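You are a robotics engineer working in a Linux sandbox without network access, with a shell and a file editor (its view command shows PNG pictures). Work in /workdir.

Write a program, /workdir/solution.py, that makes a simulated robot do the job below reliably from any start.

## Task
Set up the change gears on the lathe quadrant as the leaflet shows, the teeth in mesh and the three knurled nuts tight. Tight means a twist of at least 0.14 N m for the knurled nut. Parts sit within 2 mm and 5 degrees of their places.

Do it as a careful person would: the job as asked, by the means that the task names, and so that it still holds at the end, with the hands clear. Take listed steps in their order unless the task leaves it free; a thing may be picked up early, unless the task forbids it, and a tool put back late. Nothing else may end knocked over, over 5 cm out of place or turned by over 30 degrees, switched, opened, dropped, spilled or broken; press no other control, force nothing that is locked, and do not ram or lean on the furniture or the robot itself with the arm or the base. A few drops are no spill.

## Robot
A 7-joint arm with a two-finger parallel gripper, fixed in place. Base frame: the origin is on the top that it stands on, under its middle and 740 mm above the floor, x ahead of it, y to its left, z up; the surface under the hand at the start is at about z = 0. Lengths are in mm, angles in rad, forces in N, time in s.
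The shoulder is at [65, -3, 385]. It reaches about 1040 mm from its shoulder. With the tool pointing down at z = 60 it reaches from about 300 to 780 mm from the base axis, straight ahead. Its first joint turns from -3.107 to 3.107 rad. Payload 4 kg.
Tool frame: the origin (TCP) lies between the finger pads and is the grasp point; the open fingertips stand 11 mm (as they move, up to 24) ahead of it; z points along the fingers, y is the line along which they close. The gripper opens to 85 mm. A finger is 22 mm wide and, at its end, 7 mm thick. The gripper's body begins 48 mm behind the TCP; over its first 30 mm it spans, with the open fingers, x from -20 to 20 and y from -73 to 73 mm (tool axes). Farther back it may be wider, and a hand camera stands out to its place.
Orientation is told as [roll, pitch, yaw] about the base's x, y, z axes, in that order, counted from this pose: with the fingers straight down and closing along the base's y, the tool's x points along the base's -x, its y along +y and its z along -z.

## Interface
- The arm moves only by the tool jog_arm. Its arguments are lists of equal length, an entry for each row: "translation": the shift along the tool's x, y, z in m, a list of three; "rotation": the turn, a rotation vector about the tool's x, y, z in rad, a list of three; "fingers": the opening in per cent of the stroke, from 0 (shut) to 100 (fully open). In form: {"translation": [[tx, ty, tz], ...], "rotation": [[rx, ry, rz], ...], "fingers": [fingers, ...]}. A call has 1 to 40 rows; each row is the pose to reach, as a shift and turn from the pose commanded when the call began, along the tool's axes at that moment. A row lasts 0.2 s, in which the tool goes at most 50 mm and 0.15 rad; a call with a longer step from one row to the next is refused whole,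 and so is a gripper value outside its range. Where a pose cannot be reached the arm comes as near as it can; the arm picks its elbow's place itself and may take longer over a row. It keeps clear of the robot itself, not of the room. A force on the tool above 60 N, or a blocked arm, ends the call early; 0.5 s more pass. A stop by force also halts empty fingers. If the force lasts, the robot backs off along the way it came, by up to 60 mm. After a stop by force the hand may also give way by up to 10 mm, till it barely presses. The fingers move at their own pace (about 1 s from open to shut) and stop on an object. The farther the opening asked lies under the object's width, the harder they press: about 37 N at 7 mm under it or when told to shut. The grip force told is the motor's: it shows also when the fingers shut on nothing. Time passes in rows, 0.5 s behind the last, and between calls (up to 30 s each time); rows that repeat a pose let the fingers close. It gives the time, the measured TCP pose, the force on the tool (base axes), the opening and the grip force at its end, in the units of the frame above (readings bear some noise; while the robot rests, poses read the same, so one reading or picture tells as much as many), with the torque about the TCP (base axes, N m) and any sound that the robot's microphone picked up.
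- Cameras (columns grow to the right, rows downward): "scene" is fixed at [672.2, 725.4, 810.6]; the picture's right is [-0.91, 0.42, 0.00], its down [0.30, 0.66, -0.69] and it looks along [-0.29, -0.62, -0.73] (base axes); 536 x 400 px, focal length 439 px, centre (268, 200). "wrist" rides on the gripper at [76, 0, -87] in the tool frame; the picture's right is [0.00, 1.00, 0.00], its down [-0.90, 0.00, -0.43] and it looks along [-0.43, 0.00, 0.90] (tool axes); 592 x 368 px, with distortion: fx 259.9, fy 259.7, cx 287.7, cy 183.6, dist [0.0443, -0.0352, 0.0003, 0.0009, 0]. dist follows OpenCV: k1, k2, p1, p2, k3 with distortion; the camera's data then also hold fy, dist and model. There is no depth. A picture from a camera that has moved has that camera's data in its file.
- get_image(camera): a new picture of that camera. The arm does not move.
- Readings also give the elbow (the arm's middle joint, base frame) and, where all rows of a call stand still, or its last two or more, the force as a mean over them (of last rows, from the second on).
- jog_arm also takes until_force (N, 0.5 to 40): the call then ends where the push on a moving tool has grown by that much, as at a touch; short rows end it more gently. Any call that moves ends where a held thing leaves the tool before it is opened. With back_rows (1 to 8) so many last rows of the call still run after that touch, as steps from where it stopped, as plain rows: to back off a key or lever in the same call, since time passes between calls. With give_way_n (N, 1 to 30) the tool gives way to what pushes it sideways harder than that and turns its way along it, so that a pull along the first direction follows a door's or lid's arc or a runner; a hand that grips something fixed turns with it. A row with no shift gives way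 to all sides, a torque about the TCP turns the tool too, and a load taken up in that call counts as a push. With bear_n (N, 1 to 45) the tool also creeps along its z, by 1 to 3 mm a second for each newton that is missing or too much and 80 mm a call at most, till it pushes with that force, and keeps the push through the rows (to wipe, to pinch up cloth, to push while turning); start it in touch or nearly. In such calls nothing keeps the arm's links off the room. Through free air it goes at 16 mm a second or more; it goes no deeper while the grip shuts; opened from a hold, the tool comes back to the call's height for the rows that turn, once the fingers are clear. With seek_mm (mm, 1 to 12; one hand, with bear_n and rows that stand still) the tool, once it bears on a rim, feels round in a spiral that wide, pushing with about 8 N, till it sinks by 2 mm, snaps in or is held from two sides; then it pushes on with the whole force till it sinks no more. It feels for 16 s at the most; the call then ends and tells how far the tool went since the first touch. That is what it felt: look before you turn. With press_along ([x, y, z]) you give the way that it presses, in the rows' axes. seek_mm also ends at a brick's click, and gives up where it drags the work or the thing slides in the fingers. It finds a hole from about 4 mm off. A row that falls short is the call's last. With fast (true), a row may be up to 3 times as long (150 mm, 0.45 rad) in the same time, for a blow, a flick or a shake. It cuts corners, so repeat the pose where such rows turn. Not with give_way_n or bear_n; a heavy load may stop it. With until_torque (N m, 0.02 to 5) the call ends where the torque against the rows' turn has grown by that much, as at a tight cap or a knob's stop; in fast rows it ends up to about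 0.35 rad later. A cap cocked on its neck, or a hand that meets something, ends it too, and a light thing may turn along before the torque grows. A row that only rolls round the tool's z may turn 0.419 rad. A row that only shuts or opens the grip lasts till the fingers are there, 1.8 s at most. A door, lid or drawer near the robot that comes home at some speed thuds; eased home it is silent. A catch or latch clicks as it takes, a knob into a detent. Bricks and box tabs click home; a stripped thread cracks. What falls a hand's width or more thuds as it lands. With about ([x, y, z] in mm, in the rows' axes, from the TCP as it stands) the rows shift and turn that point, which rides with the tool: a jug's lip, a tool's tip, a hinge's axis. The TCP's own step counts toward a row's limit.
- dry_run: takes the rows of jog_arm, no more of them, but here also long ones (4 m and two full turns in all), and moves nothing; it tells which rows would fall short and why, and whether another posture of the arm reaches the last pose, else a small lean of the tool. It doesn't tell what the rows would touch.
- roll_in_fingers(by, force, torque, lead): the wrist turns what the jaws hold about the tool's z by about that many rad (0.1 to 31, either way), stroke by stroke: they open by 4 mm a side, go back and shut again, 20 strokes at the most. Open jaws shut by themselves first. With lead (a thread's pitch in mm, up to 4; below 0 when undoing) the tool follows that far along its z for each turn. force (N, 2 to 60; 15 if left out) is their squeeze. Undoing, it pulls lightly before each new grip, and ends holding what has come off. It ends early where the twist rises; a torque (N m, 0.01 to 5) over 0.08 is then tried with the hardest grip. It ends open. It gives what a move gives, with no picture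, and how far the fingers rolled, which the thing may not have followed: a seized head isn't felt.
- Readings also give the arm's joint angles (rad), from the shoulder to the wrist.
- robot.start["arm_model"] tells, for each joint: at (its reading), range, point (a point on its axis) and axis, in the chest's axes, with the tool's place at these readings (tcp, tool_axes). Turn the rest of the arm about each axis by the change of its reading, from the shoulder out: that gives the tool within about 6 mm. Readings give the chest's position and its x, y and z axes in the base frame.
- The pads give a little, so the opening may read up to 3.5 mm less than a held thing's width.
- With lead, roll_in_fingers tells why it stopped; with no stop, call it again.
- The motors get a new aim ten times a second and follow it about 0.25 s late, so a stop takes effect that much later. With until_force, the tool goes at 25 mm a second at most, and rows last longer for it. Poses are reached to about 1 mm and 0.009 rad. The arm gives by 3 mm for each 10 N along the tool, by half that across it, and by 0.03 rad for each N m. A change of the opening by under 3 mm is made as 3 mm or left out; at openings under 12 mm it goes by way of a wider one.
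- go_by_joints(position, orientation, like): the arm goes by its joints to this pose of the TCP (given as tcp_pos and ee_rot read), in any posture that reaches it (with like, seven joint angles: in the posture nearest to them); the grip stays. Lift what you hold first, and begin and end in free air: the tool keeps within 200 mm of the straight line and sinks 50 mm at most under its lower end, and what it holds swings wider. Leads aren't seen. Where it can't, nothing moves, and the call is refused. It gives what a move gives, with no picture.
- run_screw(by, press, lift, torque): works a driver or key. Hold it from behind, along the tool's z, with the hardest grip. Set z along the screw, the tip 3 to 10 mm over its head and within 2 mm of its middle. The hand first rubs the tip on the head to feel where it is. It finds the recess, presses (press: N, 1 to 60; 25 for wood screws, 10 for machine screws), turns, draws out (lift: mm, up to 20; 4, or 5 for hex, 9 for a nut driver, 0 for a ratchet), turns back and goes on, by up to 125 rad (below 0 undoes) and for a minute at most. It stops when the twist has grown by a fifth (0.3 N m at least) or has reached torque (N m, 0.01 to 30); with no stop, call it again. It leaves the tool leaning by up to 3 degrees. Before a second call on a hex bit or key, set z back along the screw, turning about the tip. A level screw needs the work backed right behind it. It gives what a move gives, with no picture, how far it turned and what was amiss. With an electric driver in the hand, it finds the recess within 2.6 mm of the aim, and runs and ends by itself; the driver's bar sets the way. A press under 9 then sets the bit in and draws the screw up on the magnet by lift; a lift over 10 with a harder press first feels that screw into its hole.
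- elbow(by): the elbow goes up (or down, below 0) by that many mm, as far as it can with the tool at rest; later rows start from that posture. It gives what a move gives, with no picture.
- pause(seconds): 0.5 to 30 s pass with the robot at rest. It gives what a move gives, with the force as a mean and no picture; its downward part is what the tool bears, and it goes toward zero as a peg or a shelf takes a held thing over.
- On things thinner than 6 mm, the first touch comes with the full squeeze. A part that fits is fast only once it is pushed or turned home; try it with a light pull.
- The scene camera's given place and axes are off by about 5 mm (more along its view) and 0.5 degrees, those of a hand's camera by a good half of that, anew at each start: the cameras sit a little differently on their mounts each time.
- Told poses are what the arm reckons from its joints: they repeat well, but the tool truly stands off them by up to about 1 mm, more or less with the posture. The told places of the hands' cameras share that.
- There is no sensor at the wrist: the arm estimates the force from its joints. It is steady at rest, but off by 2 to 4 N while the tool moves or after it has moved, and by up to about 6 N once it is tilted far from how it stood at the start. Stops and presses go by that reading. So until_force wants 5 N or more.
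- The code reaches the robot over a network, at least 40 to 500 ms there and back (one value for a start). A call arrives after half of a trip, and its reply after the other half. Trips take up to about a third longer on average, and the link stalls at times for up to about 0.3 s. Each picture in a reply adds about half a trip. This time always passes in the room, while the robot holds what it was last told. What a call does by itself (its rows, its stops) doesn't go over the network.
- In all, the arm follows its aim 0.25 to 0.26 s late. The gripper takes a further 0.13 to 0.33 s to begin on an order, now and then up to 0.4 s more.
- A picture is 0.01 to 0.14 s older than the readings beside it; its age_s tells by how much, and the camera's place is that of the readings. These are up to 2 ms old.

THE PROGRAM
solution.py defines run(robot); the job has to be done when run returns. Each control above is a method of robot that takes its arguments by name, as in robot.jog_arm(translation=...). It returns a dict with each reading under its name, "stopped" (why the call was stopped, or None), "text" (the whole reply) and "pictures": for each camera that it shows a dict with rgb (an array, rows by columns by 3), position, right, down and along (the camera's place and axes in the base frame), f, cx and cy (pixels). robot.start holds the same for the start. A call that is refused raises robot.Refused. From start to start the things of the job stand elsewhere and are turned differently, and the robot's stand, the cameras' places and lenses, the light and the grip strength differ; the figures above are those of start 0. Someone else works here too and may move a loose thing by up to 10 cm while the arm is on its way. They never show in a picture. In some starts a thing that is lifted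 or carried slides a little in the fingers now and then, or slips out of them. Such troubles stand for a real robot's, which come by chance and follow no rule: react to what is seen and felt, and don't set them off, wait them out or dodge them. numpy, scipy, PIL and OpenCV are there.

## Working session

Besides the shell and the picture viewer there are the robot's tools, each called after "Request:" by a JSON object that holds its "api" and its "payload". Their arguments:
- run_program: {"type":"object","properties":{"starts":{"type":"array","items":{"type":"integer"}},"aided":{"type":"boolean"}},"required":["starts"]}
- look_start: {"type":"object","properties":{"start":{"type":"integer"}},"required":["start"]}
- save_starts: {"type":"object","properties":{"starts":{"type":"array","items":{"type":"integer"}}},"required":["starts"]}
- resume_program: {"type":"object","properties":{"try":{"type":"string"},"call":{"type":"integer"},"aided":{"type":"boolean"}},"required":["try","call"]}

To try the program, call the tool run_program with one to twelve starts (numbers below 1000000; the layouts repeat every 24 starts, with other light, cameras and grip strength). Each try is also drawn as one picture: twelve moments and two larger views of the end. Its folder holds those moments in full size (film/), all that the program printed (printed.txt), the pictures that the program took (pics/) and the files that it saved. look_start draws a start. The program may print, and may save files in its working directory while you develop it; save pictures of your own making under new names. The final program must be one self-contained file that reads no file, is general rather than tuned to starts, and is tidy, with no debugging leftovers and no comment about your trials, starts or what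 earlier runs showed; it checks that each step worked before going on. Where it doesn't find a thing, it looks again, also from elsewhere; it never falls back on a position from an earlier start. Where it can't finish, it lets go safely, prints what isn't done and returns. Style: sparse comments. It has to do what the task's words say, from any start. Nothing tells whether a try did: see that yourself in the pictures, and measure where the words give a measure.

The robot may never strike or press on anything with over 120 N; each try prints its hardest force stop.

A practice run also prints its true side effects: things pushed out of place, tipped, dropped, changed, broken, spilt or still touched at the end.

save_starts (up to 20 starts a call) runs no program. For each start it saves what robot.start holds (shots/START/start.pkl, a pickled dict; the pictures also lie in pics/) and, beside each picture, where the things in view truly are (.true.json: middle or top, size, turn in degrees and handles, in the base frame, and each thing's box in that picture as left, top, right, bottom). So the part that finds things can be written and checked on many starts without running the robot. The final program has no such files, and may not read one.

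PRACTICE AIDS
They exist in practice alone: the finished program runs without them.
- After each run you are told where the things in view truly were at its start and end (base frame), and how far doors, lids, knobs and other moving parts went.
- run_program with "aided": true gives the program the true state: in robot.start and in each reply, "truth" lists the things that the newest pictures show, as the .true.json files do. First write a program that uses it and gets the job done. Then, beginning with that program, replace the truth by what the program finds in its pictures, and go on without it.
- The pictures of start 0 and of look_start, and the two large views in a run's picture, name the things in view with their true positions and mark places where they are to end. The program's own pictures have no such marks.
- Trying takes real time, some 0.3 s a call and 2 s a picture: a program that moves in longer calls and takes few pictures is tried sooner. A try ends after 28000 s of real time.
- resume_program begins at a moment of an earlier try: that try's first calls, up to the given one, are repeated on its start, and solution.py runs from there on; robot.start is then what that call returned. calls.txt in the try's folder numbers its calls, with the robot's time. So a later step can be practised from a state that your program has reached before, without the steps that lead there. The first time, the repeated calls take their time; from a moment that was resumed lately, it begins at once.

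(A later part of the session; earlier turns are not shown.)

```bash
cd /workdir; cat src/f_job.py
```

```text
# ---------------------------------------------------------------- planning

def part_points(part):
    kind, ray = part.kind, heading(full_turn(24))
    return part.pose.outer(np.vstack([kind.reach * ray, kind.bore * ray, kind.reach * ray + 4 * UP,
                                      kind.radius * ray + kind.height * UP]))


def grasp_pose(part, side, lean=0.0):
    """The hand's pose with the pads' lowest corner at the part's grip height."""
    axes, tip = hand_axes(side, lean), fingertip(2 * part.kind.radius)
    at = part.pose.at - axes @ [-11 * np.clip(lean / 0.7, -1, 1), 0, tip]
    at[2] = part.pose.at[2] + part.kind.grip_height - (axes @ [-11 * np.sign(lean), 0, tip])[2]
    return Pose(at, axes)


def grip_sides(kind):
    """Angles from the key at which the pads sit well, the smallest first."""
    if kind.teeth:
        angles = wrap(full_turn(kind.teeth) + np.pi / kind.teeth - np.pi / 2)
    else:
        angles = wrap(full_turn(36))
    if kind is BUSH:
        angles = angles[abs(np.sin(angles)) < 0.7]
    return sorted(angles, key=abs)


def meshing_yaw(kind, at, near, other):
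    """The yaw nearest to `near` at which a gear's teeth fall into the other gear's gaps."""
    line = bearing(at - other.pose.at)
    phase = other.kind.teeth * (other.pose.yaw - line) + kind.teeth * (near - line - np.pi)
    return near + wrap(np.pi - phase) / kind.teeth


@dataclass
class Approach:
    """A way straight down to a pose, and up again."""
    pose: Pose
    hover: float
    opening: float

    @property
    def above(self):
        return self.pose.shifted(self.hover * UP)


class Planner:
    """Finds poses that the arm can reach without touching anything."""

    def __init__(self, kinematics, terrain):
        self.kinematics, self.terrain = kinematics, terrain

    def room(self, pose, gap, held=None):
        """How far the hand and what it holds stay above a safe height for travel."""
        points = hand_points(round(gap))
        if held is not None:
            points = np.vstack([points, part_points(held)])
        return self.terrain.clearance(pose.outer(points), self.terrain.roomy)

    def approach(self, pose, held, spare):
        width = 2 * held.kind.radius
        gaps = round(width), round(min(width + spare, STROKE))

        def touches(lift):
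            return any(self.terrain.clearance(pose.outer(hand_points(gap)) + lift * UP, self.terrain.tight) < 0.5
                       for gap in gaps)

        if touches(0) or self.kinematics.solve(pose) is None:
            return None
        for hover in (42, 58, 75, 100, 140):
            above = pose.shifted(hover * UP)
            if all(self.room(above, gap, held) > 0 for gap in gaps):
                if self.kinematics.solve(above) is not None and not any(map(touches, range(15, hover, 15))):
                    return Approach(pose, hover, gaps[1])
        return None

    def grasp(self, part, side, lean=0.0):
        pose = grasp_pose(part, side, lean)
        held = Part(part.kind, pose.inverse() @ part.pose)
        return self.approach(pose, held, 16) or self.approach(pose, held, 8), held

    def direct_grasp(self, part, goal):
        """An upright grasp with which the part can go straight onto its stud."""
        if part.kind is NUT:
            part = Part(NUT, Pose(part.pose.at, spin(self.kinematics.azimuth(part.pose.at))))
        for offset in grip_sides(part.kind):
            if abs(offset) > 1.0 and part.kind is not NUT:
                break
            approach, held = self.grasp(part, part.pose.yaw + offset)
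            if part.kind is NUT:
                if approach:
                    return approach
            elif approach and all(self.approach(goal @ Pose(np.zeros(3), spin(turn)) @ held.pose.inverse(), held, 9)
                                  for turn in (-0.15, 0.15)):
                return approach
        return None

    def staging_grasp(self, part, goal):
        """Any grasp with which the part can be moved to a better place."""
        azimuth = self.kinematics.azimuth(part.pose.at)
        sides = grip_sides(part.kind) + list(full_turn(36) * (part.kind is BUSH))
        leans = np.radians([0, 12, -12, 24, -24, 35, -35, 43, 50, 56, 62])
        choices = [(abs(lean) + 0.1 * abs(wrap(part.pose.yaw + offset - azimuth))
                    + 2 * (part.kind is BUSH and abs(np.sin(offset)) > 0.7), part.pose.yaw + offset, lean)
                   for offset in set(sides) for lean in leans]
        for _, side, lean in sorted(choices):
            approach, held = self.grasp(part, side, lean)
            if approach and self.put_down(held, goal):
                return approach
        return None

    def put_down(self, held, goal):
        """A way to stand the held part on a free spot from which it can be fitted."""
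        upright_side = (Pose(np.zeros(3)) @ held.pose.inverse()).yaw
        for radius in (70, 50):
            for spot in self.terrain.free_spots(radius)[:60]:
                azimuth = self.kinematics.azimuth(spot)
                for turn in (0, 0.5, -0.5, 1.2, -1.2, 2.4, -2.4):
                    part = Part(held.kind, Pose(spot, spin(azimuth + turn - upright_side)))
                    approach = self.approach(part.pose @ held.pose.inverse(), held, 12)
                    if approach and self.direct_grasp(part, goal):
                        return approach
        return None

    def vantages(self, target, height, gap):
        """Poses from which the wrist camera looks down on the target, the best first."""
        azimuth = self.kinematics.azimuth(target)
        slants = [np.zeros(3)] + [far * heading(azimuth + angle) for far in (35, 75) for angle in full_turn(8)]
        choices = itertools.product(slants, (0, 40, 90, 160), (0.44, 0.25, 0.7, 0.9),
                                    (0, 0.7, -0.7, 1.5, -1.5, 2.5, -2.5))
        for slant, rise, lean, turn in sorted(choices, key=lambda choice: (
                np.linalg.norm(choice[0]) * 1.5 + choice[1] + 60 * abs(choice[2] - 0.44) + 12 * abs(choice[3]))):
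            axes, eye = hand_axes(azimuth + turn, lean), target + slant + (height + rise) * UP
            right, down, along = (target - eye) @ axes @ CAMERA_AXES
            pose = Pose(eye - axes @ CAMERA_AT, axes)
            if (np.hypot(right, down) < 0.45 * along and self.kinematics.solve(pose) is not None
                    and self.room(pose, gap) > 0):
                yield pose


# ---------------------------------------------------------------- the job

class Job:
    def __init__(self, robot):
        self.arm = Arm(robot)
        self.quadrant = self.terrain = self.planner = None
        self.key_heading = 0.0
        self.loose, self.rejected, self.fitted, self.keys = [], [], {}, {}
        self.held = None

    # ------------------------------------------------------------ getting about

    def redraw(self, without=None):
        parts = [part for part in self.loose if part is not without]
        self.terrain.draw(self.quadrant, parts + list(self.fitted.values()))

    def travel(self, goal):
        for _ in range(3):
            route = self.arm.route(goal, lambda pose: self.planner.room(pose, self.arm.gap, self.held))
            arrived = route and all(self.arm.swing(*waypoint) for waypoint in route)
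            self.check_hold()
            if arrived:
                return
            self.arm.rise(40)
        raise Setback("found no way there")

    def check_hold(self):
        if self.held is not None and abs(self.arm.gap - 2 * self.held.kind.radius) > 4:
            kind, self.held = self.held.kind, None
            raise Setback(f"the {kind.name} isn't in the fingers")

    def look_at(self, target, height, skip=0):
        """A picture from above the target, which also updates the map; None if it can't be had."""
        if self.arm.gap < 70:
            self.arm.set_fingers(STROKE)
        pose = next(itertools.islice(self.planner.vantages(target, height, STROKE), skip, None), None)
        if pose is None:
            return None
        self.travel(pose)
        return self.take_in(self.arm.look())

    def take_in(self, view):
        self.terrain.learn(view)
        found = [part for part in spot_parts(view, self.quadrant)
                 if not any(other.kind is part.kind and np.linalg.norm(other.pose.at - part.pose.at) < 12
                            for other in self.rejected)]
        kept = [part for part in self.loose
                if not view.look(part.pose.outer((part.kind.reach + 8) * heading(full_turn(12))))[1].all()
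                and not any(np.linalg.norm(other.pose.at - part.pose.at) < 22 for other in found)]
        self.loose = found + kept
        self.redraw()
        return view

    # ------------------------------------------------------------ finding things

    def adopt(self, quadrant):
        self.quadrant, self.terrain = quadrant, Terrain(quadrant)
        self.planner = Planner(self.arm.kinematics, self.terrain)
        self.redraw()

    def find_quadrant(self):
        outside = self.arm.look_from_outside()
        rough = spot_quadrant(outside)
        shoulder = self.arm.kinematics.shoulder * [1, 1, 0]
        start = self.arm.kinematics.azimuth(self.arm.pose.at)
        places = [] if rough is None else [rough.at]
        for place in places + [shoulder + 480 * heading(start + turn) for turn in (0, 0.7, -0.7, 1.4, -1.4)]:
            pose = Pose(place + 440 * UP, hand_axes(self.arm.kinematics.azimuth(place), 0.44))
            pose = pose.shifted(-pose.axes @ CAMERA_AT)
            lowest = min(self.arm.pose.at[2] - 30, 285)
            route = self.arm.route(pose, lambda tool: tool.at[2] - lowest)
            if route and all(self.arm.swing(*waypoint) for waypoint in route):
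                view = self.arm.look()
                quadrant = spot_quadrant(view)
                if quadrant is not None:
                    self.adopt(fit_quadrant(view, quadrant, [5, 5, 0.08], (4, 3, 2, 2)))
                    if rough is not None and np.linalg.norm(rough.at - self.quadrant.at) < 60:
                        outside.mount += self.quadrant.at - rough.at
                        self.take_in(outside)
                    self.take_in(view)
                    return
        raise Unfinished("the quadrant wasn't found")

    def survey(self, places, height):
        for x, y in places:
            self.look_at(self.quadrant.outer([x, y, 0]), height)

    def calibrate_camera(self):
        azimuth = self.arm.kinematics.azimuth(self.quadrant.at)
        for height in (105, 130, 90):
            views = []
            for side in azimuth + np.array([-1.5, 0, 1.5]):
                self.travel(Pose(self.quadrant.at - 12 * heading(side) + height * UP, hand_axes(side)))
                views.append(self.arm.look())
            quadrant, fit = calibrate(views, self.quadrant)
            if fit > 0.5:
                self.quadrant = quadrant
                self.key_heading = quadrant.yaw + np.pi * (np.cos(quadrant.yaw - azimuth) < 0)
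                return
            self.arm.mount[:] = 0
        raise Unfinished("the quadrant couldn't be measured")

    def remeasure(self, view, part, span):
        """Updates the part's pose from the picture; tells whether it is there."""
        pose, match, clarity = measure(view, part.kind, part.pose.at, span)
        if match < 0.36 or clarity < 0.15:
            return False
        part.pose, part.score = pose, 2.0
        return True

    def find(self, kind):
        """A loose part of this kind, measured from close by."""
        for wider in range(3):
            if wider:
                self.rejected = []
                self.take_in(self.arm.look_from_outside())
                self.survey([(-260, 40), (-200, -170), (60, -150), (340, -120), (340, 130), (40, 110)],
                            250 + 50 * wider)
            for _ in range(6):
                likely = [part for part in self.loose if part.kind is kind]
                if not likely:
                    break
                part = max(likely, key=lambda part: part.score - np.linalg.norm(part.pose.at - self.quadrant.at) / 2000)
                view = self.look_at(part.pose.at, 175, skip=wider)
                near = [other for other in self.loose if other.kind is kind
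                        and np.linalg.norm(other.pose.at - part.pose.at) < 25]
                self.loose = [other for other in self.loose if other not in near]
                part = near[0] if near else part
                if view is not None and self.remeasure(view, part, 14):
                    self.loose.append(part)
                    return part
                self.rejected.append(part)
        raise Unfinished(f"no {kind.name} was found")

    # ------------------------------------------------------------ handling

    def pick(self, part, goal):
        """Takes the part up; tells whether it is held fit for its stud."""
        self.redraw(without=part)
        approach = self.planner.direct_grasp(part, goal)
        direct = approach is not None
        approach = approach or self.planner.staging_grasp(part, goal)
        if approach is None:
            self.loose.remove(part)
            self.rejected.append(part)
            raise Setback(f"the {part.kind.name} can't be reached")
        self.travel(approach.above)
        view, planned = self.arm.look(), part.pose
        pose, match, clarity = measure(view, part.kind, planned.at, 7)
        if match < 0.3 or np.linalg.norm(pose.at - planned.at) > 3.5:
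            self.take_in(view)
            raise Setback(f"the {part.kind.name} isn't where it was")
        sure = part.kind is not NUT and clarity > 0.2 and abs(wrap(pose.yaw - planned.yaw)) < 0.2
        part.pose = pose if sure else Pose(pose.at, planned.axes)
        grasp = part.pose @ planned.inverse() @ approach.pose
        self.arm.opening = approach.opening
        self.arm.jog(grasp.shifted(approach.hover * UP), rest=2)
        if not self.arm.jog(grasp, step=5, until_force=9) and self.arm.pose.at[2] > grasp.at[2] + 2.5:
            raise Setback(f"the fingers met something above the {part.kind.name}")
        self.arm.set_fingers(0)
        self.held = Part(part.kind, self.arm.pose.inverse() @ part.pose)
        self.held.pose.at[1] -= self.held.pose.outer(part.kind.height / 2 * UP)[1]
        self.check_hold()
        self.loose.remove(part)
        self.arm.rise(approach.hover, step=12)
        self.check_hold()
        return direct

    def release(self, spare, hover):
        opening, self.held = 2 * self.held.kind.radius + spare, None
        self.arm.set_fingers(opening)
        self.arm.rise(hover, step=15)

    def check_grip(self, view):
        """Measures how the part sits in the fingers."""
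        self.held.pose = view.tool.inverse() @ fit_in_hand(view, self.held.kind, view.tool @ self.held.pose)

    def put_down(self, goal):
        approach = self.planner.put_down(self.held, goal)
        if approach is None:
            raise Unfinished(f"there is no place to put the {self.held.kind.name} down")
        place = approach.pose @ self.held.pose
        self.travel(approach.above)
        self.check_grip(self.arm.look())
        self.arm.jog(approach.pose.shifted(-1.5 * UP), step=4, until_force=7)
        self.check_hold()
        self.loose.append(Part(self.held.kind, place, 3.0))
        self.release(12, approach.hover)

    def held_height(self):
        return (self.arm.pose @ self.held.pose).at[2]

    def bring(self, at, z, yaw, **options):
        """Moves the held part upright to this place."""
        there = self.arm.jog(Pose(np.append(at[:2], z), spin(yaw)) @ self.held.pose.inverse(), **options)
        self.check_hold()
        return there

    def slide_down(self, at, z, yaw, keyed):
        """Lowers the held part to z, feeling for the way where it catches; returns its yaw."""
        for turn in (0, 0.08, -0.08, 0.16, -0.16, 0.25, -0.25) if keyed else (0, 0):
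            if turn:
                self.bring(at, self.held_height() + 2, yaw + turn, step=2, rest=0)
            self.bring(at, z - 2, yaw + turn, step=3, until_force=12)
            if self.held_height() > 53 and self.held_height() > z + 1.5 and not turn:
                self.arm.jog(self.arm.aim, rest=2, bear_n=10, seek_mm=2)
                self.check_hold()
                at = (self.arm.pose @ self.held.pose).at
                self.bring(at, z - 2, yaw, step=3, until_force=12)
            if self.held_height() < z + 1.5:
                return at, yaw + turn
        self.bring(at, ABOVE_STUDS, yaw, step=6)
        raise Setback(f"the {self.held.kind.name} doesn't go onto its stud")

    def goal(self, step, quadrant=None):
        kind, stud, seat = step
        at = (quadrant or self.quadrant).outer([*STUDS[stud], seat])
        yaw = self.key_heading if kind in (BUSH, NUT) else self.keys[stud]
        if kind is BROWN:
            yaw = meshing_yaw(BROWN, at, yaw, self.fitted["middle", UPPER_SEAT])
        if kind is NUT and self.held is not None:
            yaw = self.arm.kinematics.azimuth(at) - self.held.pose.inverse().yaw
        return Pose(at, spin(yaw))

    def insert(self, step):
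        kind, stud, seat = step
        goal = self.goal(step)
        self.travel(goal.shifted((ABOVE_STUDS - seat) * UP) @ self.held.pose.inverse())
        view = self.arm.look()
        self.check_grip(view)
        view.mask(view.tool.outer(part_points(self.held)), 6)
        goal = self.goal(step, fit_quadrant(view, self.quadrant, [0.7, 0.7, 0.003], (3, 2, 1.5)))
        at, yaw = goal.at, goal.yaw
        self.bring(at, 70, yaw, step=5)
        if kind is NUT:
            at, yaw = self.slide_down(at, 61.5, yaw, keyed=False)
            self.tighten()
        else:
            if seat == LOWER_SEAT and stud != "middle":
                at, yaw = self.slide_down(at, UPPER_SEAT + 4.5, yaw, keyed=True)
                yaw = self.turn_into_mesh(at, yaw, stud)
            at, yaw = self.slide_down(at, seat, yaw, keyed=kind is not BUSH)
            self.bring(at, seat, yaw, rest=0)
            self.keys[stud] = yaw
            self.release(9, ABOVE_STUDS + 8 - seat - kind.grip_height)
        self.fitted[stud, seat] = Part(kind, Pose(goal.at, spin(yaw)))
        self.redraw()

    def turn_into_mesh(self, at, yaw, stud):
        """Turns the bush by the held part, so that the gear it is to carry will meet the middle one's gaps."""
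        middle = self.fitted["middle", LOWER_SEAT]
        if stud == "left":
            wanted = meshing_yaw(STEEL, at, yaw, middle)
        else:
            wanted = meshing_yaw(BROWN, at, yaw, Part(BRASS, Pose(middle.pose.at, spin(self.keys["middle"]))))
        for angle in (wanted + KEY_PLAY * np.sign(wanted - yaw), wanted):
            self.bring(at, UPPER_SEAT + 3, angle)
        return wanted

    def tighten(self):
        self.held, rolled = None, 0.0
        while rolled < 60:
            turn, why = self.arm.roll(25, NUT_TORQUE)
            rolled += turn
            if "twist" in why:
                break
        self.arm.rise(30, step=15)

    def inspect(self, step):
        """Looks whether the step's part sits in its place, and how the keys stand."""
        pose = Pose(self.quadrant.at - 14 * heading(self.key_heading) + 104 * UP, hand_axes(self.key_heading))
        self.arm.opening = STROKE
        self.arm.jog(pose, rest=2)
        view = self.arm.look()
        quadrant = fit_quadrant(view, self.quadrant, [0.7, 0.7, 0.003], (3, 2, 1.5))
        for stud in STUDS:
            seats = [seat for place, seat in self.fitted if place == stud]
            if not seats or max(seats) == NUT_SEAT:
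                continue
            part = self.fitted[stud, max(seats)]
            pose = Pose(quadrant.outer([*STUDS[stud], max(seats)]), part.pose.axes)
            angles = np.radians(np.arange(-30, 30.1, 0.5))
            if part.kind is not BUSH:
                pose = Pose(pose.at, pose.axes @ spin(keyway_turn(view, part.kind, pose, angles)[0]))
                part.pose = Pose(part.pose.at, pose.axes)
            if max(seats) < UPPER_SEAT:
                turn, clarity = key_turn(view, Pose(pose.at * [1, 1, 0] + BUSH_SEAT * UP, pose.axes), angles,
                                         4.0 if part.kind is BUSH else 16.0)
                print("   key", stud, np.degrees([wrap(pose.yaw - self.key_heading), turn]).round(1), round(clarity, 2))
                self.keys[stud] = pose.yaw + (turn if part.kind is BUSH else np.clip(turn, -KEY_PLAY, KEY_PLAY))
                if part.kind is BUSH:
                    part.pose = Pose(part.pose.at, spin(self.keys[stud]))

    def fit_part(self, step):
        for _ in range(8):
            try:
                goal = self.goal(step)
                if not self.pick(self.find(step[0]), goal):
                    self.put_down(goal)
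                    continue
                self.insert(step)
                self.inspect(step)
                return
            except Setback as setback:
                print(f"{setback}; trying again")
                if self.held is not None:
                    self.put_down(self.goal(step))
                else:
                    self.arm.set_fingers(max(self.arm.gap, 2 * step[0].radius + 12))
                    self.arm.rise(max(0, 110 - self.arm.pose.at[2]))
        raise Unfinished(f"the {step[0].name} wouldn't go on")

    def run(self):
        self.find_quadrant()
        self.survey([(-230, 30), (300, 30)], 440)
        self.calibrate_camera()
        for step in STEPS:
            self.fit_part(step)
        self.arm.rise(80)


def run(robot):
    Job(robot).run()
```

```bash
cd /workdir; cat src/z_debug.py; cat h_nonut.py h_dry.py log.sh ed.py dv.py fake.py; ls runs
```

```text
# ---- debug
import pickle, time, inspect as _inspect
np.set_printoptions(precision=2, suppress=True, linewidth=200)
LOG = []
_t0 = time.time()


def _wrap(cls, name, after):
    inner = getattr(cls, name)

    def outer(self, *a, **k):
        result = inner(self, *a, **k)
        after(self, result, *a, **k)
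        return result
    setattr(cls, name, outer)


class Spy:
    def __init__(self, robot):
        self.robot, self.start, self.Refused, self.n, self.last = robot, robot.start, robot.Refused, 0, robot.start

    def __getattr__(self, name):
        def call(**k):
            try:
                r = getattr(self.robot, name)(**k)
            except self.Refused as e:
                print('   REFUSED', name, e)
                raise
            self.n += 1
            self.last = r
            if name != 'get_image':
                ex = [l[:110] for l in r['text'].split('\n') if l.split(':')[0] not in ('t', 'tcp_pos', 'ee_rot', 'force', 'wrist_torque', 'finger_gap', 'finger_force', 'joint angles', 'elbow', 'chest position', 'chest axes', 'mean force') and 'joints allow' not in l and not l.startswith('truth')]
                who = '<'.join(f.function for f in _inspect.stack()[2:6] if f.function not in ('outer', '<genexpr>', 'run', 'fit_part'))
                print(f"  #{self.n} {r['t']:.0f}s {name[:4]} {who} {np.array(r['tcp_pos'])} f{np.array(r['force'])} g{r['finger_gap']}", *ex)
            return r
        return call


def _looked(arm, view):
    view.truth = arm.robot.last.get('truth', [])
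    job = JOB[0]
    stack = [f.function for f in _inspect.stack()[2:7]]
    pic = {k: v for k, v in view.picture.items() if k != 'rgb'}
    LOG.append(dict(n=arm.robot.n, pic=pic, png=cv2.imencode('.png', view.picture['rgb'])[1], tool=None if view.tool is None else (view.tool.at, view.tool.axes), gap=view.gap,
                    mount=arm.mount.copy(), truth=view.truth, stack=stack, quadrant=None if job.quadrant is None else (job.quadrant.at, job.quadrant.axes),
                    held=None if job.held is None else (job.held.kind.name, job.held.pose.at.copy(), job.held.pose.axes.copy()),
                    fitted={k: (p.kind.name, p.pose.at, p.pose.axes) for k, p in job.fitted.items()}, keys=dict(job.keys), step=getattr(job, 'now', None)))
    with open('views.pkl', 'ab') as f:
        pickle.dump(LOG.pop(), f)


_wrap(Arm, 'look', _looked)
_wrap(Arm, 'look_from_outside', _looked)
_wrap(Job, 'calibrate_camera', lambda job, _: print('CALIB', job.quadrant.at, np.degrees(job.quadrant.yaw), job.arm.mount[:3], job.arm.mount[3:] * 1000))
_fit = Job.fit_part


def _fit_part(job, step):
    job.now = (step[0].name, *step[1:])
    print('STEP', job.now, round(time.time() - _t0))
    _fit(job, step)


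Job.fit_part = _fit_part
_measure = measure


def measure(view, kind, guess, span):
    r = _measure(view, kind, guess, span)
    near = [t for t in getattr(view, 'truth', []) if t['name'] == kind.name and np.hypot(*(np.array(t['centre'][:2]) - guess[:2])) < 20]
    print('   measure', kind.name, r[0].at, round(np.degrees(r[0].yaw), 1), round(r[1], 2), round(r[2], 2),
          *[(r[0].at[:2] - t['centre'][:2], round(np.degrees(wrap(r[0].yaw - np.radians(t['yaw']))), 1)) for t in near])
    return r


JOB = []


def run(robot):
    JOB.append(Job(Spy(robot)))
    exec(HOOK, globals())
    JOB[0].run()


def _t(self):
    self.release(9, 30)
Job.tighten = _t
def _r(self):
    a=self.arm; rb=a.robot.robot
    print(a.pose.at,np.degrees(a.pose.yaw),a.pose.axes,a.reading['joint angles'])
    a.set_fingers(30)
    part=Part(BUSH,Pose(np.array([142.,66,0])))
    for side in (180,200,215,235,150,120,90,270,0,20,40):
      for lean in (20,35,50,62):
        ln=np.radians(lean)*(-1 if side<60 else 1)
        g=grasp_pose(part,np.radians(side),ln)
        if a.kinematics.solve(g) is None: continue
        ps=[g.shifted(-g.axes[:,2]*d) for d in (150,100,60,30,0)]
        w=[a.aim.inverse()@p for p in ps]
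        r=rb.dry_run(translation=[list(x.at/1000) for x in w],rotation=[list(Rotation.from_matrix(x.axes).as_rotvec()) for x in w],fingers=[35]*len(w))
        print(side,lean,r['text'][:330].replace('\n',' | '))
Job.run=_r
#!/bin/sh
sed -e 's/<_fit_part//; s/np.float64//; s/array//; s/the force on the tool changed.*/FORCE/' runs/$1*/printed.txt | grep -v -E 'set_fingers|rise<' | cut -c1-190
def sub(f,a,b):
    f='/workdir/src/'+f; s=open(f).read(); assert s.count(a)==1,(f,s.count(a),a); open(f,'w').write(s.replace(a,b))
def between(f,a,b,new):
    f='/workdir/src/'+f; s=open(f).read(); i=s.index(a); j=s.index(b,i+1) if b else len(s); open(f,'w').write(s[:i]+new+s[j:])
from core import *
import pickle
np.set_printoptions(precision=2,suppress=True,linewidth=200)
M4=np.array([-0.18,3.2,1.0,0.0003,0.0039,-0.0024])
def old(run,i,mount=M4):
    r=pickle.load(open(f'runs/{run}/shot{i}.pkl','rb')); return View(r['pictures']['wrist'],mount,tool_pose(r['state']),r['state']['finger_gap'])
def rect(v,pose,z,h,n=440):
    g=np.linspace(-h,h,n); P=lattice(-g,-g,[z])[:,:,0]
    return np.uint8(np.clip(resample(v.rgb,v.project(pose.outer(P)),cv2.INTER_CUBIC),0,255))[:,:,::-1].copy()
def crop(v,p,h,n=440,marks=()):
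    c=v.project(np.array(p,float)); r=h/v.pixel_size(np.array(p,float)); g=np.linspace(-r,r,n)
    px=np.stack(np.meshgrid(g+c[0],g+c[1]),-1)
    im=np.uint8(np.clip(resample(v.rgb,px,cv2.INTER_CUBIC),0,255))[:,:,::-1].copy()
    for P,col in marks:
        for u in (v.project(P)-c+r)*(n-1)/(2*r): cv2.circle(im,(int(round(u[0])),int(round(u[1]))),1,col,-1)
    return im
def sheet(ims,cols,fn='v/a.png'):
    ims=list(ims)
    while len(ims)%cols: ims.append(ims[0]*0)
    cv2.imwrite(fn,np.vstack([np.hstack(ims[i:i+cols]) for i in range(0,len(ims),cols)]))
def label(im,t,y=14):
    cv2.putText(im,t,(3,y),0,.45,(0,0,0),3); cv2.putText(im,t,(3,y),0,.45,(255,255,255),1); return im
import glob
KN={k.name:k for k in KINDS}
def views(pat,want=lambda r:True,final=True):
    for f in sorted(glob.glob(f'runs/{pat}*/views.pkl')):
        R=[]
        with open(f,'rb') as h:
            while True:
                try: R.append(pickle.load(h))
                except EOFError: break
        for r in R:
            r['run']=f.split('/')[1]; r['who']=[s for s in r['stack'] if s not in ('outer','take_in','look_at')][0]
            if not want(r): continue
            pic=dict(r['pic'],rgb=cv2.imdecode(r['png'],1)); L=R[-1]
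            v=View(pic,np.zeros(3)) if r['tool'] is None else View(pic,(L if final else r)['mount'].copy(),Pose(*r['tool']),r['gap'])
            v.r=r; v.truth=r['truth']; v.q=Pose(*L['quadrant']); yield v
def tpose(t):
    return Pose(np.array([*t['centre'][:2],t['foot_top_z'][0]],float),spin(np.radians(t['yaw'])))
# offline stand-in for planning checks: plans every pick of every layout with true places
from dv import *
import json,time,sys
Q=pickle.load(open('Q.pkl','rb'))
for s in map(int,sys.argv[1:]) if sys.argv[1:] else range(24):
    k=s if s in Q else s+24
    d=pickle.load(open(f'shots/{k}/start.pkl','rb')); q=Pose(Q[k][0],spin(Q[k][1])); T=json.load(open(f'shots/{k}/pics/000_scene.true.json'))['things']
    kin=Kinematics(d); ter=Terrain(q); pl=Planner(kin,ter); ter.learn(View(d['pictures']['scene'],np.zeros(3)))
    parts=[Part(kk,Pose(np.array([*t['centre'][:2],0.]),spin(np.radians(t['yaw'])))) for t in T for kk in KINDS if kk.name==t['name']]
    K=q.yaw+np.pi*(np.cos(q.yaw-kin.azimuth(q.at))<0); fitted=[]; out=[]; t0=time.time()
    for kind,stud,seat in STEPS:
        c=[p for p in parts if p.kind is kind]
        if not c: continue
        p=c[0]; ter.draw(q,parts+fitted); v=next(pl.vantages(p.pose.at,175,85),None); parts.remove(p); ter.draw(q,parts+fitted)
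        goal=Pose(q.outer([*STUDS[stud],seat]),spin(K)); a=pl.direct_grasp(p,goal); o=kind.name[:3]
        if v is None: o+='NOVIEW'
        if a: o+='' if kind is NUT else f'{np.degrees(wrap(a.pose.yaw-p.pose.yaw)):.0f}'
        else:
            a=pl.staging_grasp(p,goal); o+=f'[S{np.degrees(np.arccos(-a.pose.axes[2,2])):.0f}]' if a else f'[FAIL{q.inner(p.pose.at)[:2].round()}]'
        out.append(o); fitted.append(Part(kind,goal))
    print(s,*out,round(time.time()-t0,1))
002_start1
004_start4
005_start4
006_start4
007_start4
008_start4
009_start0
009_start8
010_start0
```

```bash
cd /workdir; sh log.sh 009_start8 | head -230; ls runs/009_start8 runs/009_start8/film; nproc; free -g
```

```text
  #2 8s go_b find_quadrant [472.5 217.6 329. ] f[ 1.2 -0.5  2.6] g85.1
  #4 11s go_b travel<look_at<survey [237.7 242.8 329.4] f[1.3 0.5 1.2] g85.1
  #6 16s go_b travel<look_at<survey [757.7 258.6 328.4] f[1.2 0.2 1.2] g85.1
  #8 22s go_b travel<calibrate_camera [480.9 249.3 105.4] f[ 0.3 -0.2  2.8] g85.1
  #10 27s go_b travel<calibrate_camera [476.9 233.3 104.8] f[-0.1 -0.6  1.2] g85.1
  #12 33s go_b travel<calibrate_camera [492.5 228.5 104.8] f[-0.5  0.   1.4] g85.1
CALIB [484.99 239.65   0.  ] 0.1246354388545349 [-2.41 -0.98 -1.  ] [ 3.82 -1.24 -0.08]
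STEP ('keyed bush', 'left', 26.0) 30
  #14 39s go_b travel<look_at<find [470.9 342.2 114.2] f[1.4 0.5 1.2] g85.1
  #15 40s go_b travel<look_at<find [470.2 342.6  63.5] f[ 1.  -1.5  0.7] g85.1
   measure keyed bush [493.21 364.9    0.  ] -178.7 0.54 0.1 (([ 0.21, -0.1 ]), (-2.7))
  #17 43s go_b travel<look_at<find [614.1 215.7  63.3] f[ 0.6 -1.1  1.6] g85.1
   measure keyed bush [644.28 230.09   0.  ] -172.2 0.52 0.25 (([0.28, 0.09]), (0.8))
  #19 52s go_b travel<pick [644.  229.8 128.5] f[1.2 0.9 1.6] g85.1
  #20 53s go_b travel<pick [643.7 229.7  77.8] f[-0.1 -0.3  2.2] g85.1
   measure keyed bush [643.63 230.34   0.  ] -172.5 0.66 0.66 (([-0.37,  0.34]), (0.5))
  #22 56s jog_ pick [643.  230.1  78.2] f[-0.6 -0.4  2.9] g33.7
  #23 58s jog_ pick [643.2 230.3  36.1] f[1.6 0.3 1.1] g33.7
  #26 73s go_b travel<insert [435.1 238.4 165.6] f[-0.4 -0.3  2.1] g17.6
  #27 74s go_b travel<insert [434.6 238.  115.5] f[ 0.2 -0.9  0.9] g17.6
   in hand [ 0.   -0.29  0.02] [-0.  -0.1 -0.2] 0.59
   in hand [ 0.76  0.84 -0.24] [ 2.2 -2.4 -0. ] 0.6
  #29 76s jog_ bring<insert [434.7 238.4 105.8] f[ 1.3 -0.8  1.4] g17.6
  #30 80s jog_ bring<slide_down<insert [434.4 238.7  62. ] f[ 0.9 -0.2  7.3] g17.6
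  #31 81s jog_ bring<insert [434.4 238.7  62. ] f[1.7 0.2 3.9] g17.6
  #34 87s jog_ inspect [471.  239.1 104.3] f[ 0.5 -0.1  1.5] g85.1
   key left [0.  1.7] 0.73
STEP ('keyed bush', 'middle', 26.0) 83
  #36 90s go_b travel<look_at<find [773.2  57.6  63.6] f[ 0.3 -1.2  3.4] g85.1
   measure keyed bush [803.25  55.57   0.  ] -120.9 0.51 0.42 (([ 0.25, -0.43]), (-1.9))
  #38 93s go_b travel<pick [801.1  55.2  79.5] f[-0.7  0.1  0.9] g85.1
   measure keyed bush [802.8   56.04   0.  ] -120.7 0.67 0.09 (([-0.2 ,  0.04]), (-1.7))
  #40 96s jog_ pick [801.2  55.3  79.9] f[-0.3  0.   0.8] g33.7
  #41 99s jog_ pick [801.2  55.4  38. ] f[ 0.6 -2.6  0.4] g33.7
  #44 107s go_b travel<put_down [419.1 115.8 129.3] f[ 0.9 -1.9  1.1] g17.6
  #45 109s go_b travel<put_down [418.7 115.8  79.8] f[ 0.5 -0.7  1.7] g17.6
   in hand [ 0.21  0.13 -0.  ] [-0.1 -0.1  4. ] 0.57
   in hand [-1.81 -0.7   2.39] [-3.6  2.2 -0. ] 0.6
  #47 112s jog_ put_down [419.  115.3  37.6] f[ 0.7 -1.   5.5] g17.6
  #51 121s go_b travel<look_at<find [402.9  88.8  64. ] f[ 1.2 -0.4  1.4] g85.1
   measure keyed bush [420.6 115.8   0. ] -120.4 0.53 0.22 (([-0.4, -0.2]), (-0.4))
  #53 130s go_b travel<pick [420.3 116.1 128.5] f[1.4 0.9 2.7] g85.1
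  #54 132s go_b travel<pick [420.4 115.8  78.2] f[ 0.2 -0.6  2.3] g85.1
   measure keyed bush [419.76 115.41   0.  ] -119.8 0.64 0.64 (([-1.24, -0.59]), (0.2))
  #56 134s jog_ pick [419.6 115.3  78. ] f[1.  0.  2.1] g34.3
  #57 136s jog_ pick [419.8 115.1  36.1] f[-1.1  1.1  2.2] g34.3
  #60 147s go_b travel<insert [485.3 249.6 165.6] f[1.4 0.3 2.1] g18.0
  #61 148s go_b travel<insert [485.2 249.4 115.1] f[ 1.4 -1.6  2.2] g18.0
   in hand [-0.45 -0.32  0.01] [-0.  -0.1 -0.4] 0.61
   in hand [ 0.49  0.36 -0.15] [ 1.3 -2.6  0. ] 0.63
  #63 150s jog_ bring<insert [485.8 250.  106.4] f[ 1.4 -0.7  1. ] g18.0
  #64 154s jog_ bring<slide_down<insert [486.1 249.9  62.2] f[-0.3 -0.9  7.3] g18.0
  #65 155s jog_ bring<insert [486.2 249.9  62.2] f[ 1.1 -0.3  3. ] g18.0
  #68 160s jog_ inspect [471.  239.3 103.6] f[ 1.2  0.  -0.6] g85.1
   key left [1.7 0.2] 0.68
   key middle [ 0.  -0.6] 0.69
STEP ('keyed bush', 'right', 26.0) 154
  #71 171s go_b travel<look_at<survey [251.2 260.5 188.5] f[1.5 1.7 0.9] g85.1
  #73 174s go_b travel<look_at<survey [292.3  38.1 189. ] f[0.5 0.3 1.1] g85.1
  #75 184s go_b travel<look_at<survey [513.9  83.9 188.2] f[ 0.4 -2.1  1.6] g85.1
  #77 188s go_b travel<look_at<survey [793.5 115.3 188.9] f[-0.1  0.4  1.7] g85.1
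  #79 190s go_b travel<look_at<survey [796.3 356.6 189.2] f[0.6 0.5 1.5] g85.1
  #81 195s go_b travel<look_at<survey [499.5 330.5 189.1] f[0.9 0.2 0.4] g85.1
  #83 202s go_b travel<look_at<find [486.  338.5  64. ] f[ 1.4 -0.3  0.8] g85.1
   measure keyed bush [492.79 365.2    0.  ] -172.7 0.52 0.06 (([-0.21,  0.2 ]), (3.3))
  #86 206s go_b travel<look_at<survey [230.  246.9 238.9] f[ 0.5 -0.4  1.1] g85.1
  #88 210s go_b travel<look_at<survey [292.4  37.9 238.7] f[ 0.2 -0.7  2.8] g85.1
  #90 218s go_b travel<look_at<survey [513.3  83.8 238.4] f[ 0.6 -1.   1.4] g85.1
  #92 222s go_b travel<look_at<survey [793.6 114.8 238.4] f[ 0.2 -0.5  1.2] g85.1
  #94 225s go_b travel<look_at<survey [795.5 356.9 239.2] f[ 1.9 -0.5  1.9] g85.1
  #96 230s go_b travel<look_at<survey [499.4 330.7 238.9] f[0.4 0.6 0.9] g85.1
  #98 237s go_b travel<look_at<find [462.2 366.8  63.9] f[ 1.4 -0.9  0.7] g85.1
   measure keyed bush [493.45 364.44   0.  ] -176.8 0.51 0.69 (([ 0.45, -0.56]), (-0.8))
  #100 252s go_b travel<pick [493.6 364.4  78.4] f[0.4 1.4 1. ] g85.1
   measure keyed bush [492.72 364.91   0.  ] -175.2 0.67 0.66 (([-0.28, -0.09]), (0.8))
  #102 254s jog_ pick [492.7 365.1  78.7] f[1.7 1.1 2.2] g34.1
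  #103 257s jog_ pick [492.9 365.2  35.5] f[ 0.9 -0.9  3.4] g34.1
  #106 270s go_b travel<insert [532.6 234.4 165.5] f[-0.2  0.1  1.4] g18.0
  #107 271s go_b travel<insert [531.6 234.3 115.8] f[ 0.4 -0.1  0.9] g18.0
   in hand [ 0.53 -0.33  0.02] [-0.  -0.2 -0.9] 0.61
   in hand [ 1.15  0.23 -0.25] [ 1.1 -2.1 -0. ] 0.63
  #109 273s jog_ bring<insert [532.  234.3 105.6] f[ 0.7 -0.2  0.9] g18.0
  #110 277s jog_ bring<slide_down<insert [531.7 234.7  62.1] f[-2.  -2.2  6.1] g18.0
  #111 278s jog_ bring<insert [531.7 234.7  62.1] f[-0.8 -1.7  2.7] g18.0
  #114 284s jog_ inspect [471.2 239.6 103.9] f[ 0.4 -0.7  0.6] g85.1
   key left [ 1.8 -0.2] 0.71
   key middle [-0.6  0.1] 0.67
   key right [0.  2.3] 0.55
STEP ('black iron gear', 'middle', 30.0) 256
  #116 288s go_b travel<look_at<find [330.  331.8 113.7] f[-0.7  0.   0.9] g85.1
  #117 289s go_b travel<look_at<find [330.2 331.5  63.3] f[1.  1.5 1.8] g85.1
   measure black iron gear [346.41 354.7    0.  ] -25.9 0.38 0.69 (([ 0.41, -0.3 ]), (0.1))
  #119 294s go_b travel<pick [346.5 354.5 112.8] f[2.  0.8 2.2] g85.1
  #120 296s go_b travel<pick [346.1 354.1  62.1] f[ 1.2 -0.1  2.6] g85.1
   measure black iron gear [340.17 348.79   0.  ] -22.7 0.06 0.22
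the black iron gear isn't where it was; trying again
  #123 299s jog_ rise [346.4 354.4 110.1] f[ 1.2 -0.1  1.6] g85.1
  #124 304s go_b travel<look_at<find [339.2 250.2 114.1] f[ 0.5 -0.1  1.2] g85.1
  #125 306s go_b travel<look_at<find [338.7 250.4  63.7] f[1.7 1.6 1.6] g85.1
   measure black iron gear [344.11 277.57   0.  ] -24.6 0.42 0.75 (([ 0.11, -0.43]), (0.4))
  #127 308s go_b travel<pick [338.3 250.3 113.7] f[ 2.6 -0.5  2.8] g85.1
  #128 312s go_b travel<pick [343.6 277.3  61.9] f[ 1.6 -0.9  1.1] g85.1
   measure black iron gear [344.36 276.55   0.  ] -24.7 0.49 0.88 (([ 0.36, -1.45]), (0.3))
  #130 314s jog_ pick [344.3 276.1  61.8] f[ 1.6 -0.4  1.3] g76.3
  #131 317s jog_ pick [343.7 276.2  20.3] f[ 1.7 -1.2  1.9] g76.3
  #134 322s go_b travel<insert [344.  276.3 112.4] f[1.7 0.  1.4] g59.6
  #135 325s go_b travel<insert [484.5 250.1  99.8] f[-0.8 -1.1  1. ] g59.6
   in hand [ 0.12 -0.27 -0.03] [-0. -0.  0.] 0.46
   in hand [-0.75 -0.22 -1.38] [-0.1 -0.1  0. ] 0.5
  #137 326s jog_ bring<insert [484.6 250.   90.4] f[ 0.1 -1.3  0.3] g59.6
  #138 330s jog_ bring<slide_down<insert [484.7 249.9  50.4] f[-0.2  0.4  4.3] g59.6
  #139 331s jog_ bring<insert [484.7 250.   50.4] f[0.5 0.8 2.1] g59.6
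  #142 336s jog_ inspect [470.7 239.6 104.3] f[-1.2  1.4  2.8] g85.1
   key left [1.7 0.3] 0.69
   key middle [-26.   25.7] 0.3
   key right [ 2.3 -0.6] 0.53
STEP ('bright steel gear', 'left', 30.0) 301
  #144 347s go_b travel<look_at<find [280.6 155.9 112.2] f[1.9 0.4 2.6] g85.1
   measure bright steel gear [243.84 197.56   0.  ] -129.9 0.67 1.34 (([-1.16,  0.56]), (0.1))
  #146 364s go_b travel<pick [244.5 197.5  63.9] f[ 1.4 -1.3  3.8] g85.1
   measure bright steel gear [244.33 196.57   0.  ] -130.0 0.66 1.26 (([-0.67, -0.43]), (0.0))
  #148 366s jog_ pick [243.8 196.3  63.9] f[ 1.4 -1.6  3.3] g68.0
  #149 368s jog_ pick [244.3 196.5  21.9] f[-0.7 -0.9  1.4] g68.0
  #152 380s go_b travel<insert [434.4 239.  151.4] f[1.4 0.1 1.3] g51.7
  #153 382s go_b travel<insert [433.6 238.6 101.9] f[ 1.4 -0.2  0.5] g51.7
   in hand [ 0.35 -0.13 -0.04] [ 0.  0. -0.] 0.62
   in hand [-0.29 -0.34 -0.93] [ 0.3  0.3 -0.1] 0.63
  #155 383s jog_ bring<insert [433.6 238.7  91.8] f[2.4 0.9 2.3] g51.7
  #156 386s jog_ bring<slide_down<insert [433.8 238.6  66. ] f[-0.2  0.2  1.1] g51.7
  #157 387s jog_ bring<turn_into_mesh<insert [433.7 238.4  67.1] f[0.2 0.1 1.2] g51.7
  #158 388s jog_ bring<turn_into_mesh<insert [433.7 238.3  67.1] f[0.6 0.7 1.4] g51.7
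  #159 391s jog_ bring<slide_down<insert [434.1 238.7  52.1] f[0.5 0.3 4.4] g51.7
  #160 392s jog_ bring<insert [434.2 238.7  52.1] f[0.9 0.5 3. ] g51.7
  #163 397s jog_ inspect [471.3 239.2 103.3] f[-0.7 -0.1  0.6] g84.7
   key left [-25.6  26.5] 0.29
   key middle [-26.   25.1] 0.38
   key right [1.7 1.1] 0.54
STEP ('red spacing collar', 'right', 30.0) 355
  #165 400s go_b travel<look_at<find [709.9 240.   63.4] f[-0.1 -0.7  1.2] g84.7
   measure red spacing collar [739.52 253.95   0.  ] 10.2 0.61 0.64 (([-0.48, -0.05]), (0.2))
  #167 403s go_b travel<pick [737.6 253.4  69. ] f[ 1.8 -0.1  2.9] g84.7
   measure red spacing collar [739.53 254.39   0.  ] 8.2 0.62 0.65 (([-0.47,  0.39]), (-1.8))
  #169 405s jog_ pick [738.4 253.6  68.2] f[2.  0.6 3. ] g44.9
  #170 408s jog_ pick [737.8 254.4  26.8] f[0.9 0.4 2.3] g44.9
  #173 416s go_b travel<put_down [419.4 115.5 119.2] f[0.6 1.8 1.5] g29.7
  #174 417s go_b travel<put_down [418.8 116.1  68.9] f[ 0.4 -0.5  1.8] g29.7
   in hand [ 0.05 -0.22  0.01] [-0.   0.   1.9] 0.47
   in hand [ 0.66 -0.07  1.04] [ 0.6 -0.6  2.8] 0.48
  #176 421s jog_ put_down [418.9 115.4  27. ] f[ 0.5 -0.3  3.5] g29.7 stopped in row 12: FORCE
  #180 430s go_b travel<look_at<find [403.3  88.7  64.1] f[ 1.4 -1.7  2.3] g85.1
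   measure red spacing collar [420.19 115.85   0.  ] 9.3 0.58 0.59 (([ 0.19, -0.15]), (0.3))
  #182 434s go_b travel<pick [420.  115.5 117.4] f[ 0.1 -1.8  1.4] g85.1
  #183 435s go_b travel<pick [420.1 115.7  67.2] f[ 1.4 -3.2  2.9] g85.1
   measure red spacing collar [420.32 115.48   0.  ] 10.6 0.64 0.64 (([ 0.32, -0.52]), (1.6))
  #185 437s jog_ pick [420.2 115.7  67.1] f[ 2.2 -2.5  2.8] g45.1
  #186 440s jog_ pick [420.2 115.2  25.1] f[ 0.7 -1.   0.7] g45.1
  #189 446s go_b travel<insert [532.3 234.8 155.4] f[ 0.4 -0.1  0.2] g29.3
  #190 447s go_b travel<insert [531.7 234.1 104.8] f[ 0.7 -2.1  1.1] g29.3
   in hand [ 0.26 -0.36  0.03] [-0.   0.1 -1.3] 0.56
   in hand [ 1.31 -0.19  1.37] [ 1.2  0.1 -1.1] 0.56
  #192 449s jog_ bring<insert [531.8 234.4  95.6] f[-1.4 -1.4  1.2] g29.3
  #193 452s jog_ bring<slide_down<insert [531.6 234.4  69.8] f[-0.1  1.   2.6] g29.3
  #194 453s jog_ bring<turn_into_mesh<insert [531.8 234.6  69.9] f[1.  0.7 3.3] g29.3
  #195 454s jog_ bring<turn_into_mesh<insert [531.5 234.5  70. ] f[1.4 1.1 2.8] g29.3
  #196 456s jog_ bring<slide_down<insert [531.8 234.7  55.4] f[ 0.8 -0.2  7.6] g29.3
  #197 457s jog_ bring<insert [531.8 234.7  55.4] f[1.4 0.3 4.1] g29.3
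  #200 463s jog_ inspect [471.2 239.7 103.8] f[ 0.3 -1.   1. ] g85.1
   key left [-25.6  27. ] 0.29
   key middle [-26.   25.5] 0.36
   key right [ 6.2 -5.6] 0.41
STEP ('yellow brass gear', 'middle', 42.0) 413
  #202 466s go_b travel<look_at<find [496.7 151.  113.9] f[ 1.2 -0.1  1.3] g85.1
  #203 468s go_b travel<look_at<find [496.4 150.4  64.1] f[ 2.  -0.9  2.3] g85.1
   measure yellow brass gear [526.23 160.19   0.  ] -103.6 0.53 1.07 (([ 0.23, -0.81]), (0.4))
  #205 475s go_b travel<pick [526.4 160.5 114.8] f[ 0.7 -0.1  2.8] g85.1
  #206 476s go_b travel<pick [526.3 160.2  64.7] f[ 1.  -0.8  2.7] g85.1
   measure yellow brass gear [525.53 159.53   0.  ] -103.7 0.53 1.04 (([-0.47, -1.47]), (0.3))
  #208 478s jog_ pick [526.1 159.3  65.1] f[ 1.5 -1.5  3.2] g64.5
  #209 481s jog_ pick [525.3 159.4  22.5] f[1.3 0.2 2.4] g64.5
  #212 489s go_b travel<insert [485.3 249.5 153. ] f[ 0.6 -0.7 -0.3] g47.5
  #213 490s go_b travel<insert [484.9 249.4 102.3] f[0.7 0.4 2.6] g47.5
   in hand [-0.09 -0.26  0.  ] [-0.   0.   0.2] 0.38
   in hand [-0.41 -0.37 -0.25] [-0.6  0.7  0.2] 0.38
  #215 492s jog_ bring<insert [485.4 249.8  92.7] f[-0.5 -0.1  1.7] g47.5
  #216 496s jog_ bring<slide_down<insert [485.3 249.9  72. ] f[-0.5 -0.1  1.2] g47.5 stopped in row 12: FORCE
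  #217 497s jog_ bring<slide_down<insert [485.3 249.5  74.2] f[ 0.5 -0.4  0.2] g47.5
  #218 498s jog_ bring<slide_down<insert [485.4 249.5  71.8] f[-1.2 -0.4  1.3] g47.5 stopped in row 4: FORCE
  #219 499s jog_ bring<slide_down<insert [485.6 249.7  73.1] f[ 0.3 -0.7  1.8] g47.5
  #220 501s jog_ bring<slide_down<insert [485.5 249.8  71.7] f[ 0.5 -1.9  4.4] g47.5 stopped in row 4: FORCE
  #221 502s jog_ bring<slide_down<insert [485.6 249.7  73.5] f[ 1.5 -1.8 -0.2] g47.5
  #222 504s jog_ bring<slide_down<insert [486.  249.5  72. ] f[ 0.6 -2.   1.8] g47.5 stopped in row 5: FORCE
  #223 506s jog_ bring<slide_down<insert [486.2 249.   73.3] f[ 0.3  0.8 -1.2] g47.5
  #224 507s jog_ bring<slide_down<insert [486.3 249.4  71.9] f[-1.3  0.1  2.5] g47.5 stopped in row 4: FORCE
  #225 509s jog_ bring<slide_down<insert [486.  249.9  73.2] f[ 1.2  1.5 -1.2] g47.5
  #226 511s jog_ bring<slide_down<insert [486.1 250.   71.9] f[0.4 0.2 2. ] g47.5 stopped in row 4: FORCE
  #227 512s jog_ bring<slide_down<insert [486.  249.5  74. ] f[-0.4  0.2 -0.1] g47.5
  #228 514s jog_ bring<slide_down<insert [485.8 249.7  71.9] f[-0.5 -1.3  2. ] g47.5 stopped in row 4: FORCE
  #229 516s jog_ bring<slide_down<insert [486.1 249.3 102.7] f[0.2 2.6 0.1] g47.5
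the yellow brass gear doesn't go onto its stud; trying again
  #230 520s go_b travel<put_down [484.6  84.6 114.6] f[ 0.2 -0.7 -0.6] g47.5
  #231 521s go_b travel<put_down [484.4  84.1  63.9] f[ 0.4 -0.4  0.5] g47.5
   in hand [-0.57 -0.05  0.  ] [-0.  -0.  -0.1] 0.23
   in hand [ 3.04 -0.22  4.58] [-0.4 -3.9 -0. ] 0.26
  #233 525s jog_ put_down [485.2  84.4  23.2] f[-0.5 -0.7  2.8] g47.5 stopped in row 12: FORCE
  #237 533s go_b travel<look_at<find [452.9  77.6 113.5] f[ 1.1 -1.2  1.4] g84.7
  #238 535s go_b travel<look_at<find [452.9  77.8  64.2] f[-0.3 -1.   1.9] g84.7
   measure yellow brass gear [484.3   84.13   0.  ] 11.8 0.55 1.12 (([0.3 , 0.13]), (-0.2))
  #240 540s go_b travel<pick [484.2  84.1 115. ] f[-0.3 -0.1  2.4] g84.7
  #241 541s go_b travel<pick [484.5  84.3  64.3] f[ 1.2 -1.6  0.9] g84.7
   measure yellow brass gear [484.94  84.4    0.  ] 11.8 0.55 0.95 (([0.94, 0.4 ]), (-0.2))
  #243 543s jog_ pick [484.5  84.3  64.8] f[ 1.5 -1.6  0.8] g64.0
  #244 546s jog_ pick [484.4  84.   22.2] f[ 0.2 -1.   2.4] g64.0
  #247 554s go_b travel<insert [484.7 250.5 153.5] f[ 0.9  1.  -0.3] g47.5
  #248 555s go_b travel<insert [484.6 250.2 102. ] f[ 0.1 -0.6  0.4] g47.5
   in hand [ 0.03 -0.26 -0.01] [-0.1  0.  -0. ] 0.41
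   in hand [-0.42 -0.35 -0.45] [-0.4  0.6  0.1] 0.41
  #250 557s jog_ bring<insert [484.5 249.9  92.8] f[ 1.2 -0.8  0.9] g47.5
  #251 560s jog_ bring<slide_down<insert [485.  250.1  73.7] f[-0.5 -1.6  1.5] g47.5 stopped in row 10: FORCE
  #252 561s jog_ bring<slide_down<insert [485.  250.1  76.3] f[ 0.5 -0.5  0.3] g47.5
  #253 563s jog_ bring<slide_down<insert [485.2 249.7  65.4] f[ 0.8 -3.6  8.4] g47.5
  #254 564s jog_ bring<insert [485.2 249.7  65.3] f[ 1.3 -2.3  3.8] g47.5
  #257 569s jog_ inspect [471.3 239.9 103.9] f[-0.2  0.8  0.2] g84.7
   key left [-2.1 13.7] 0.22
   key right [ 4.2 -4.4] 0.39
STEP ('brown fiber gear', 'right', 42.0) 546
  #259 573s go_b travel<look_at<find [215.9 413.6 114.2] f[0.2 1.8 1.1] g84.7
  #260 574s go_b travel<look_at<find [216.3 413.6  63.7] f[1.1 1.4 1.5] g84.7
   measure brown fiber gear [225.99 445.47   0.  ] -131.7 0.4 0.82 (([-0.01,  0.47]), (0.3))
  #262 583s go_b travel<pick [226.6 445.1 112.9] f[-0.6 -0.7  0.1] g84.7
  #263 584s go_b travel<pick [226.3 445.7  62.3] f[-0.2  0.8  2.5] g84.7
runs/009_start8:
calls.txt
film
film.png
pics
printed.txt
solution.py
views.pkl

runs/009_start8/film:
00_0s.png
01_22s.png
02_73s.png
03_99s.png
04_130s.png
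05_183s.png
06_237s.png
07_347s.png
08_430s.png
09_533s.png
10_737s.png
11_783s.png
2
               total        used        free      shared  buff/cache   available
Mem:               3           0           3           0           0           3
Swap:              0           0           0
```

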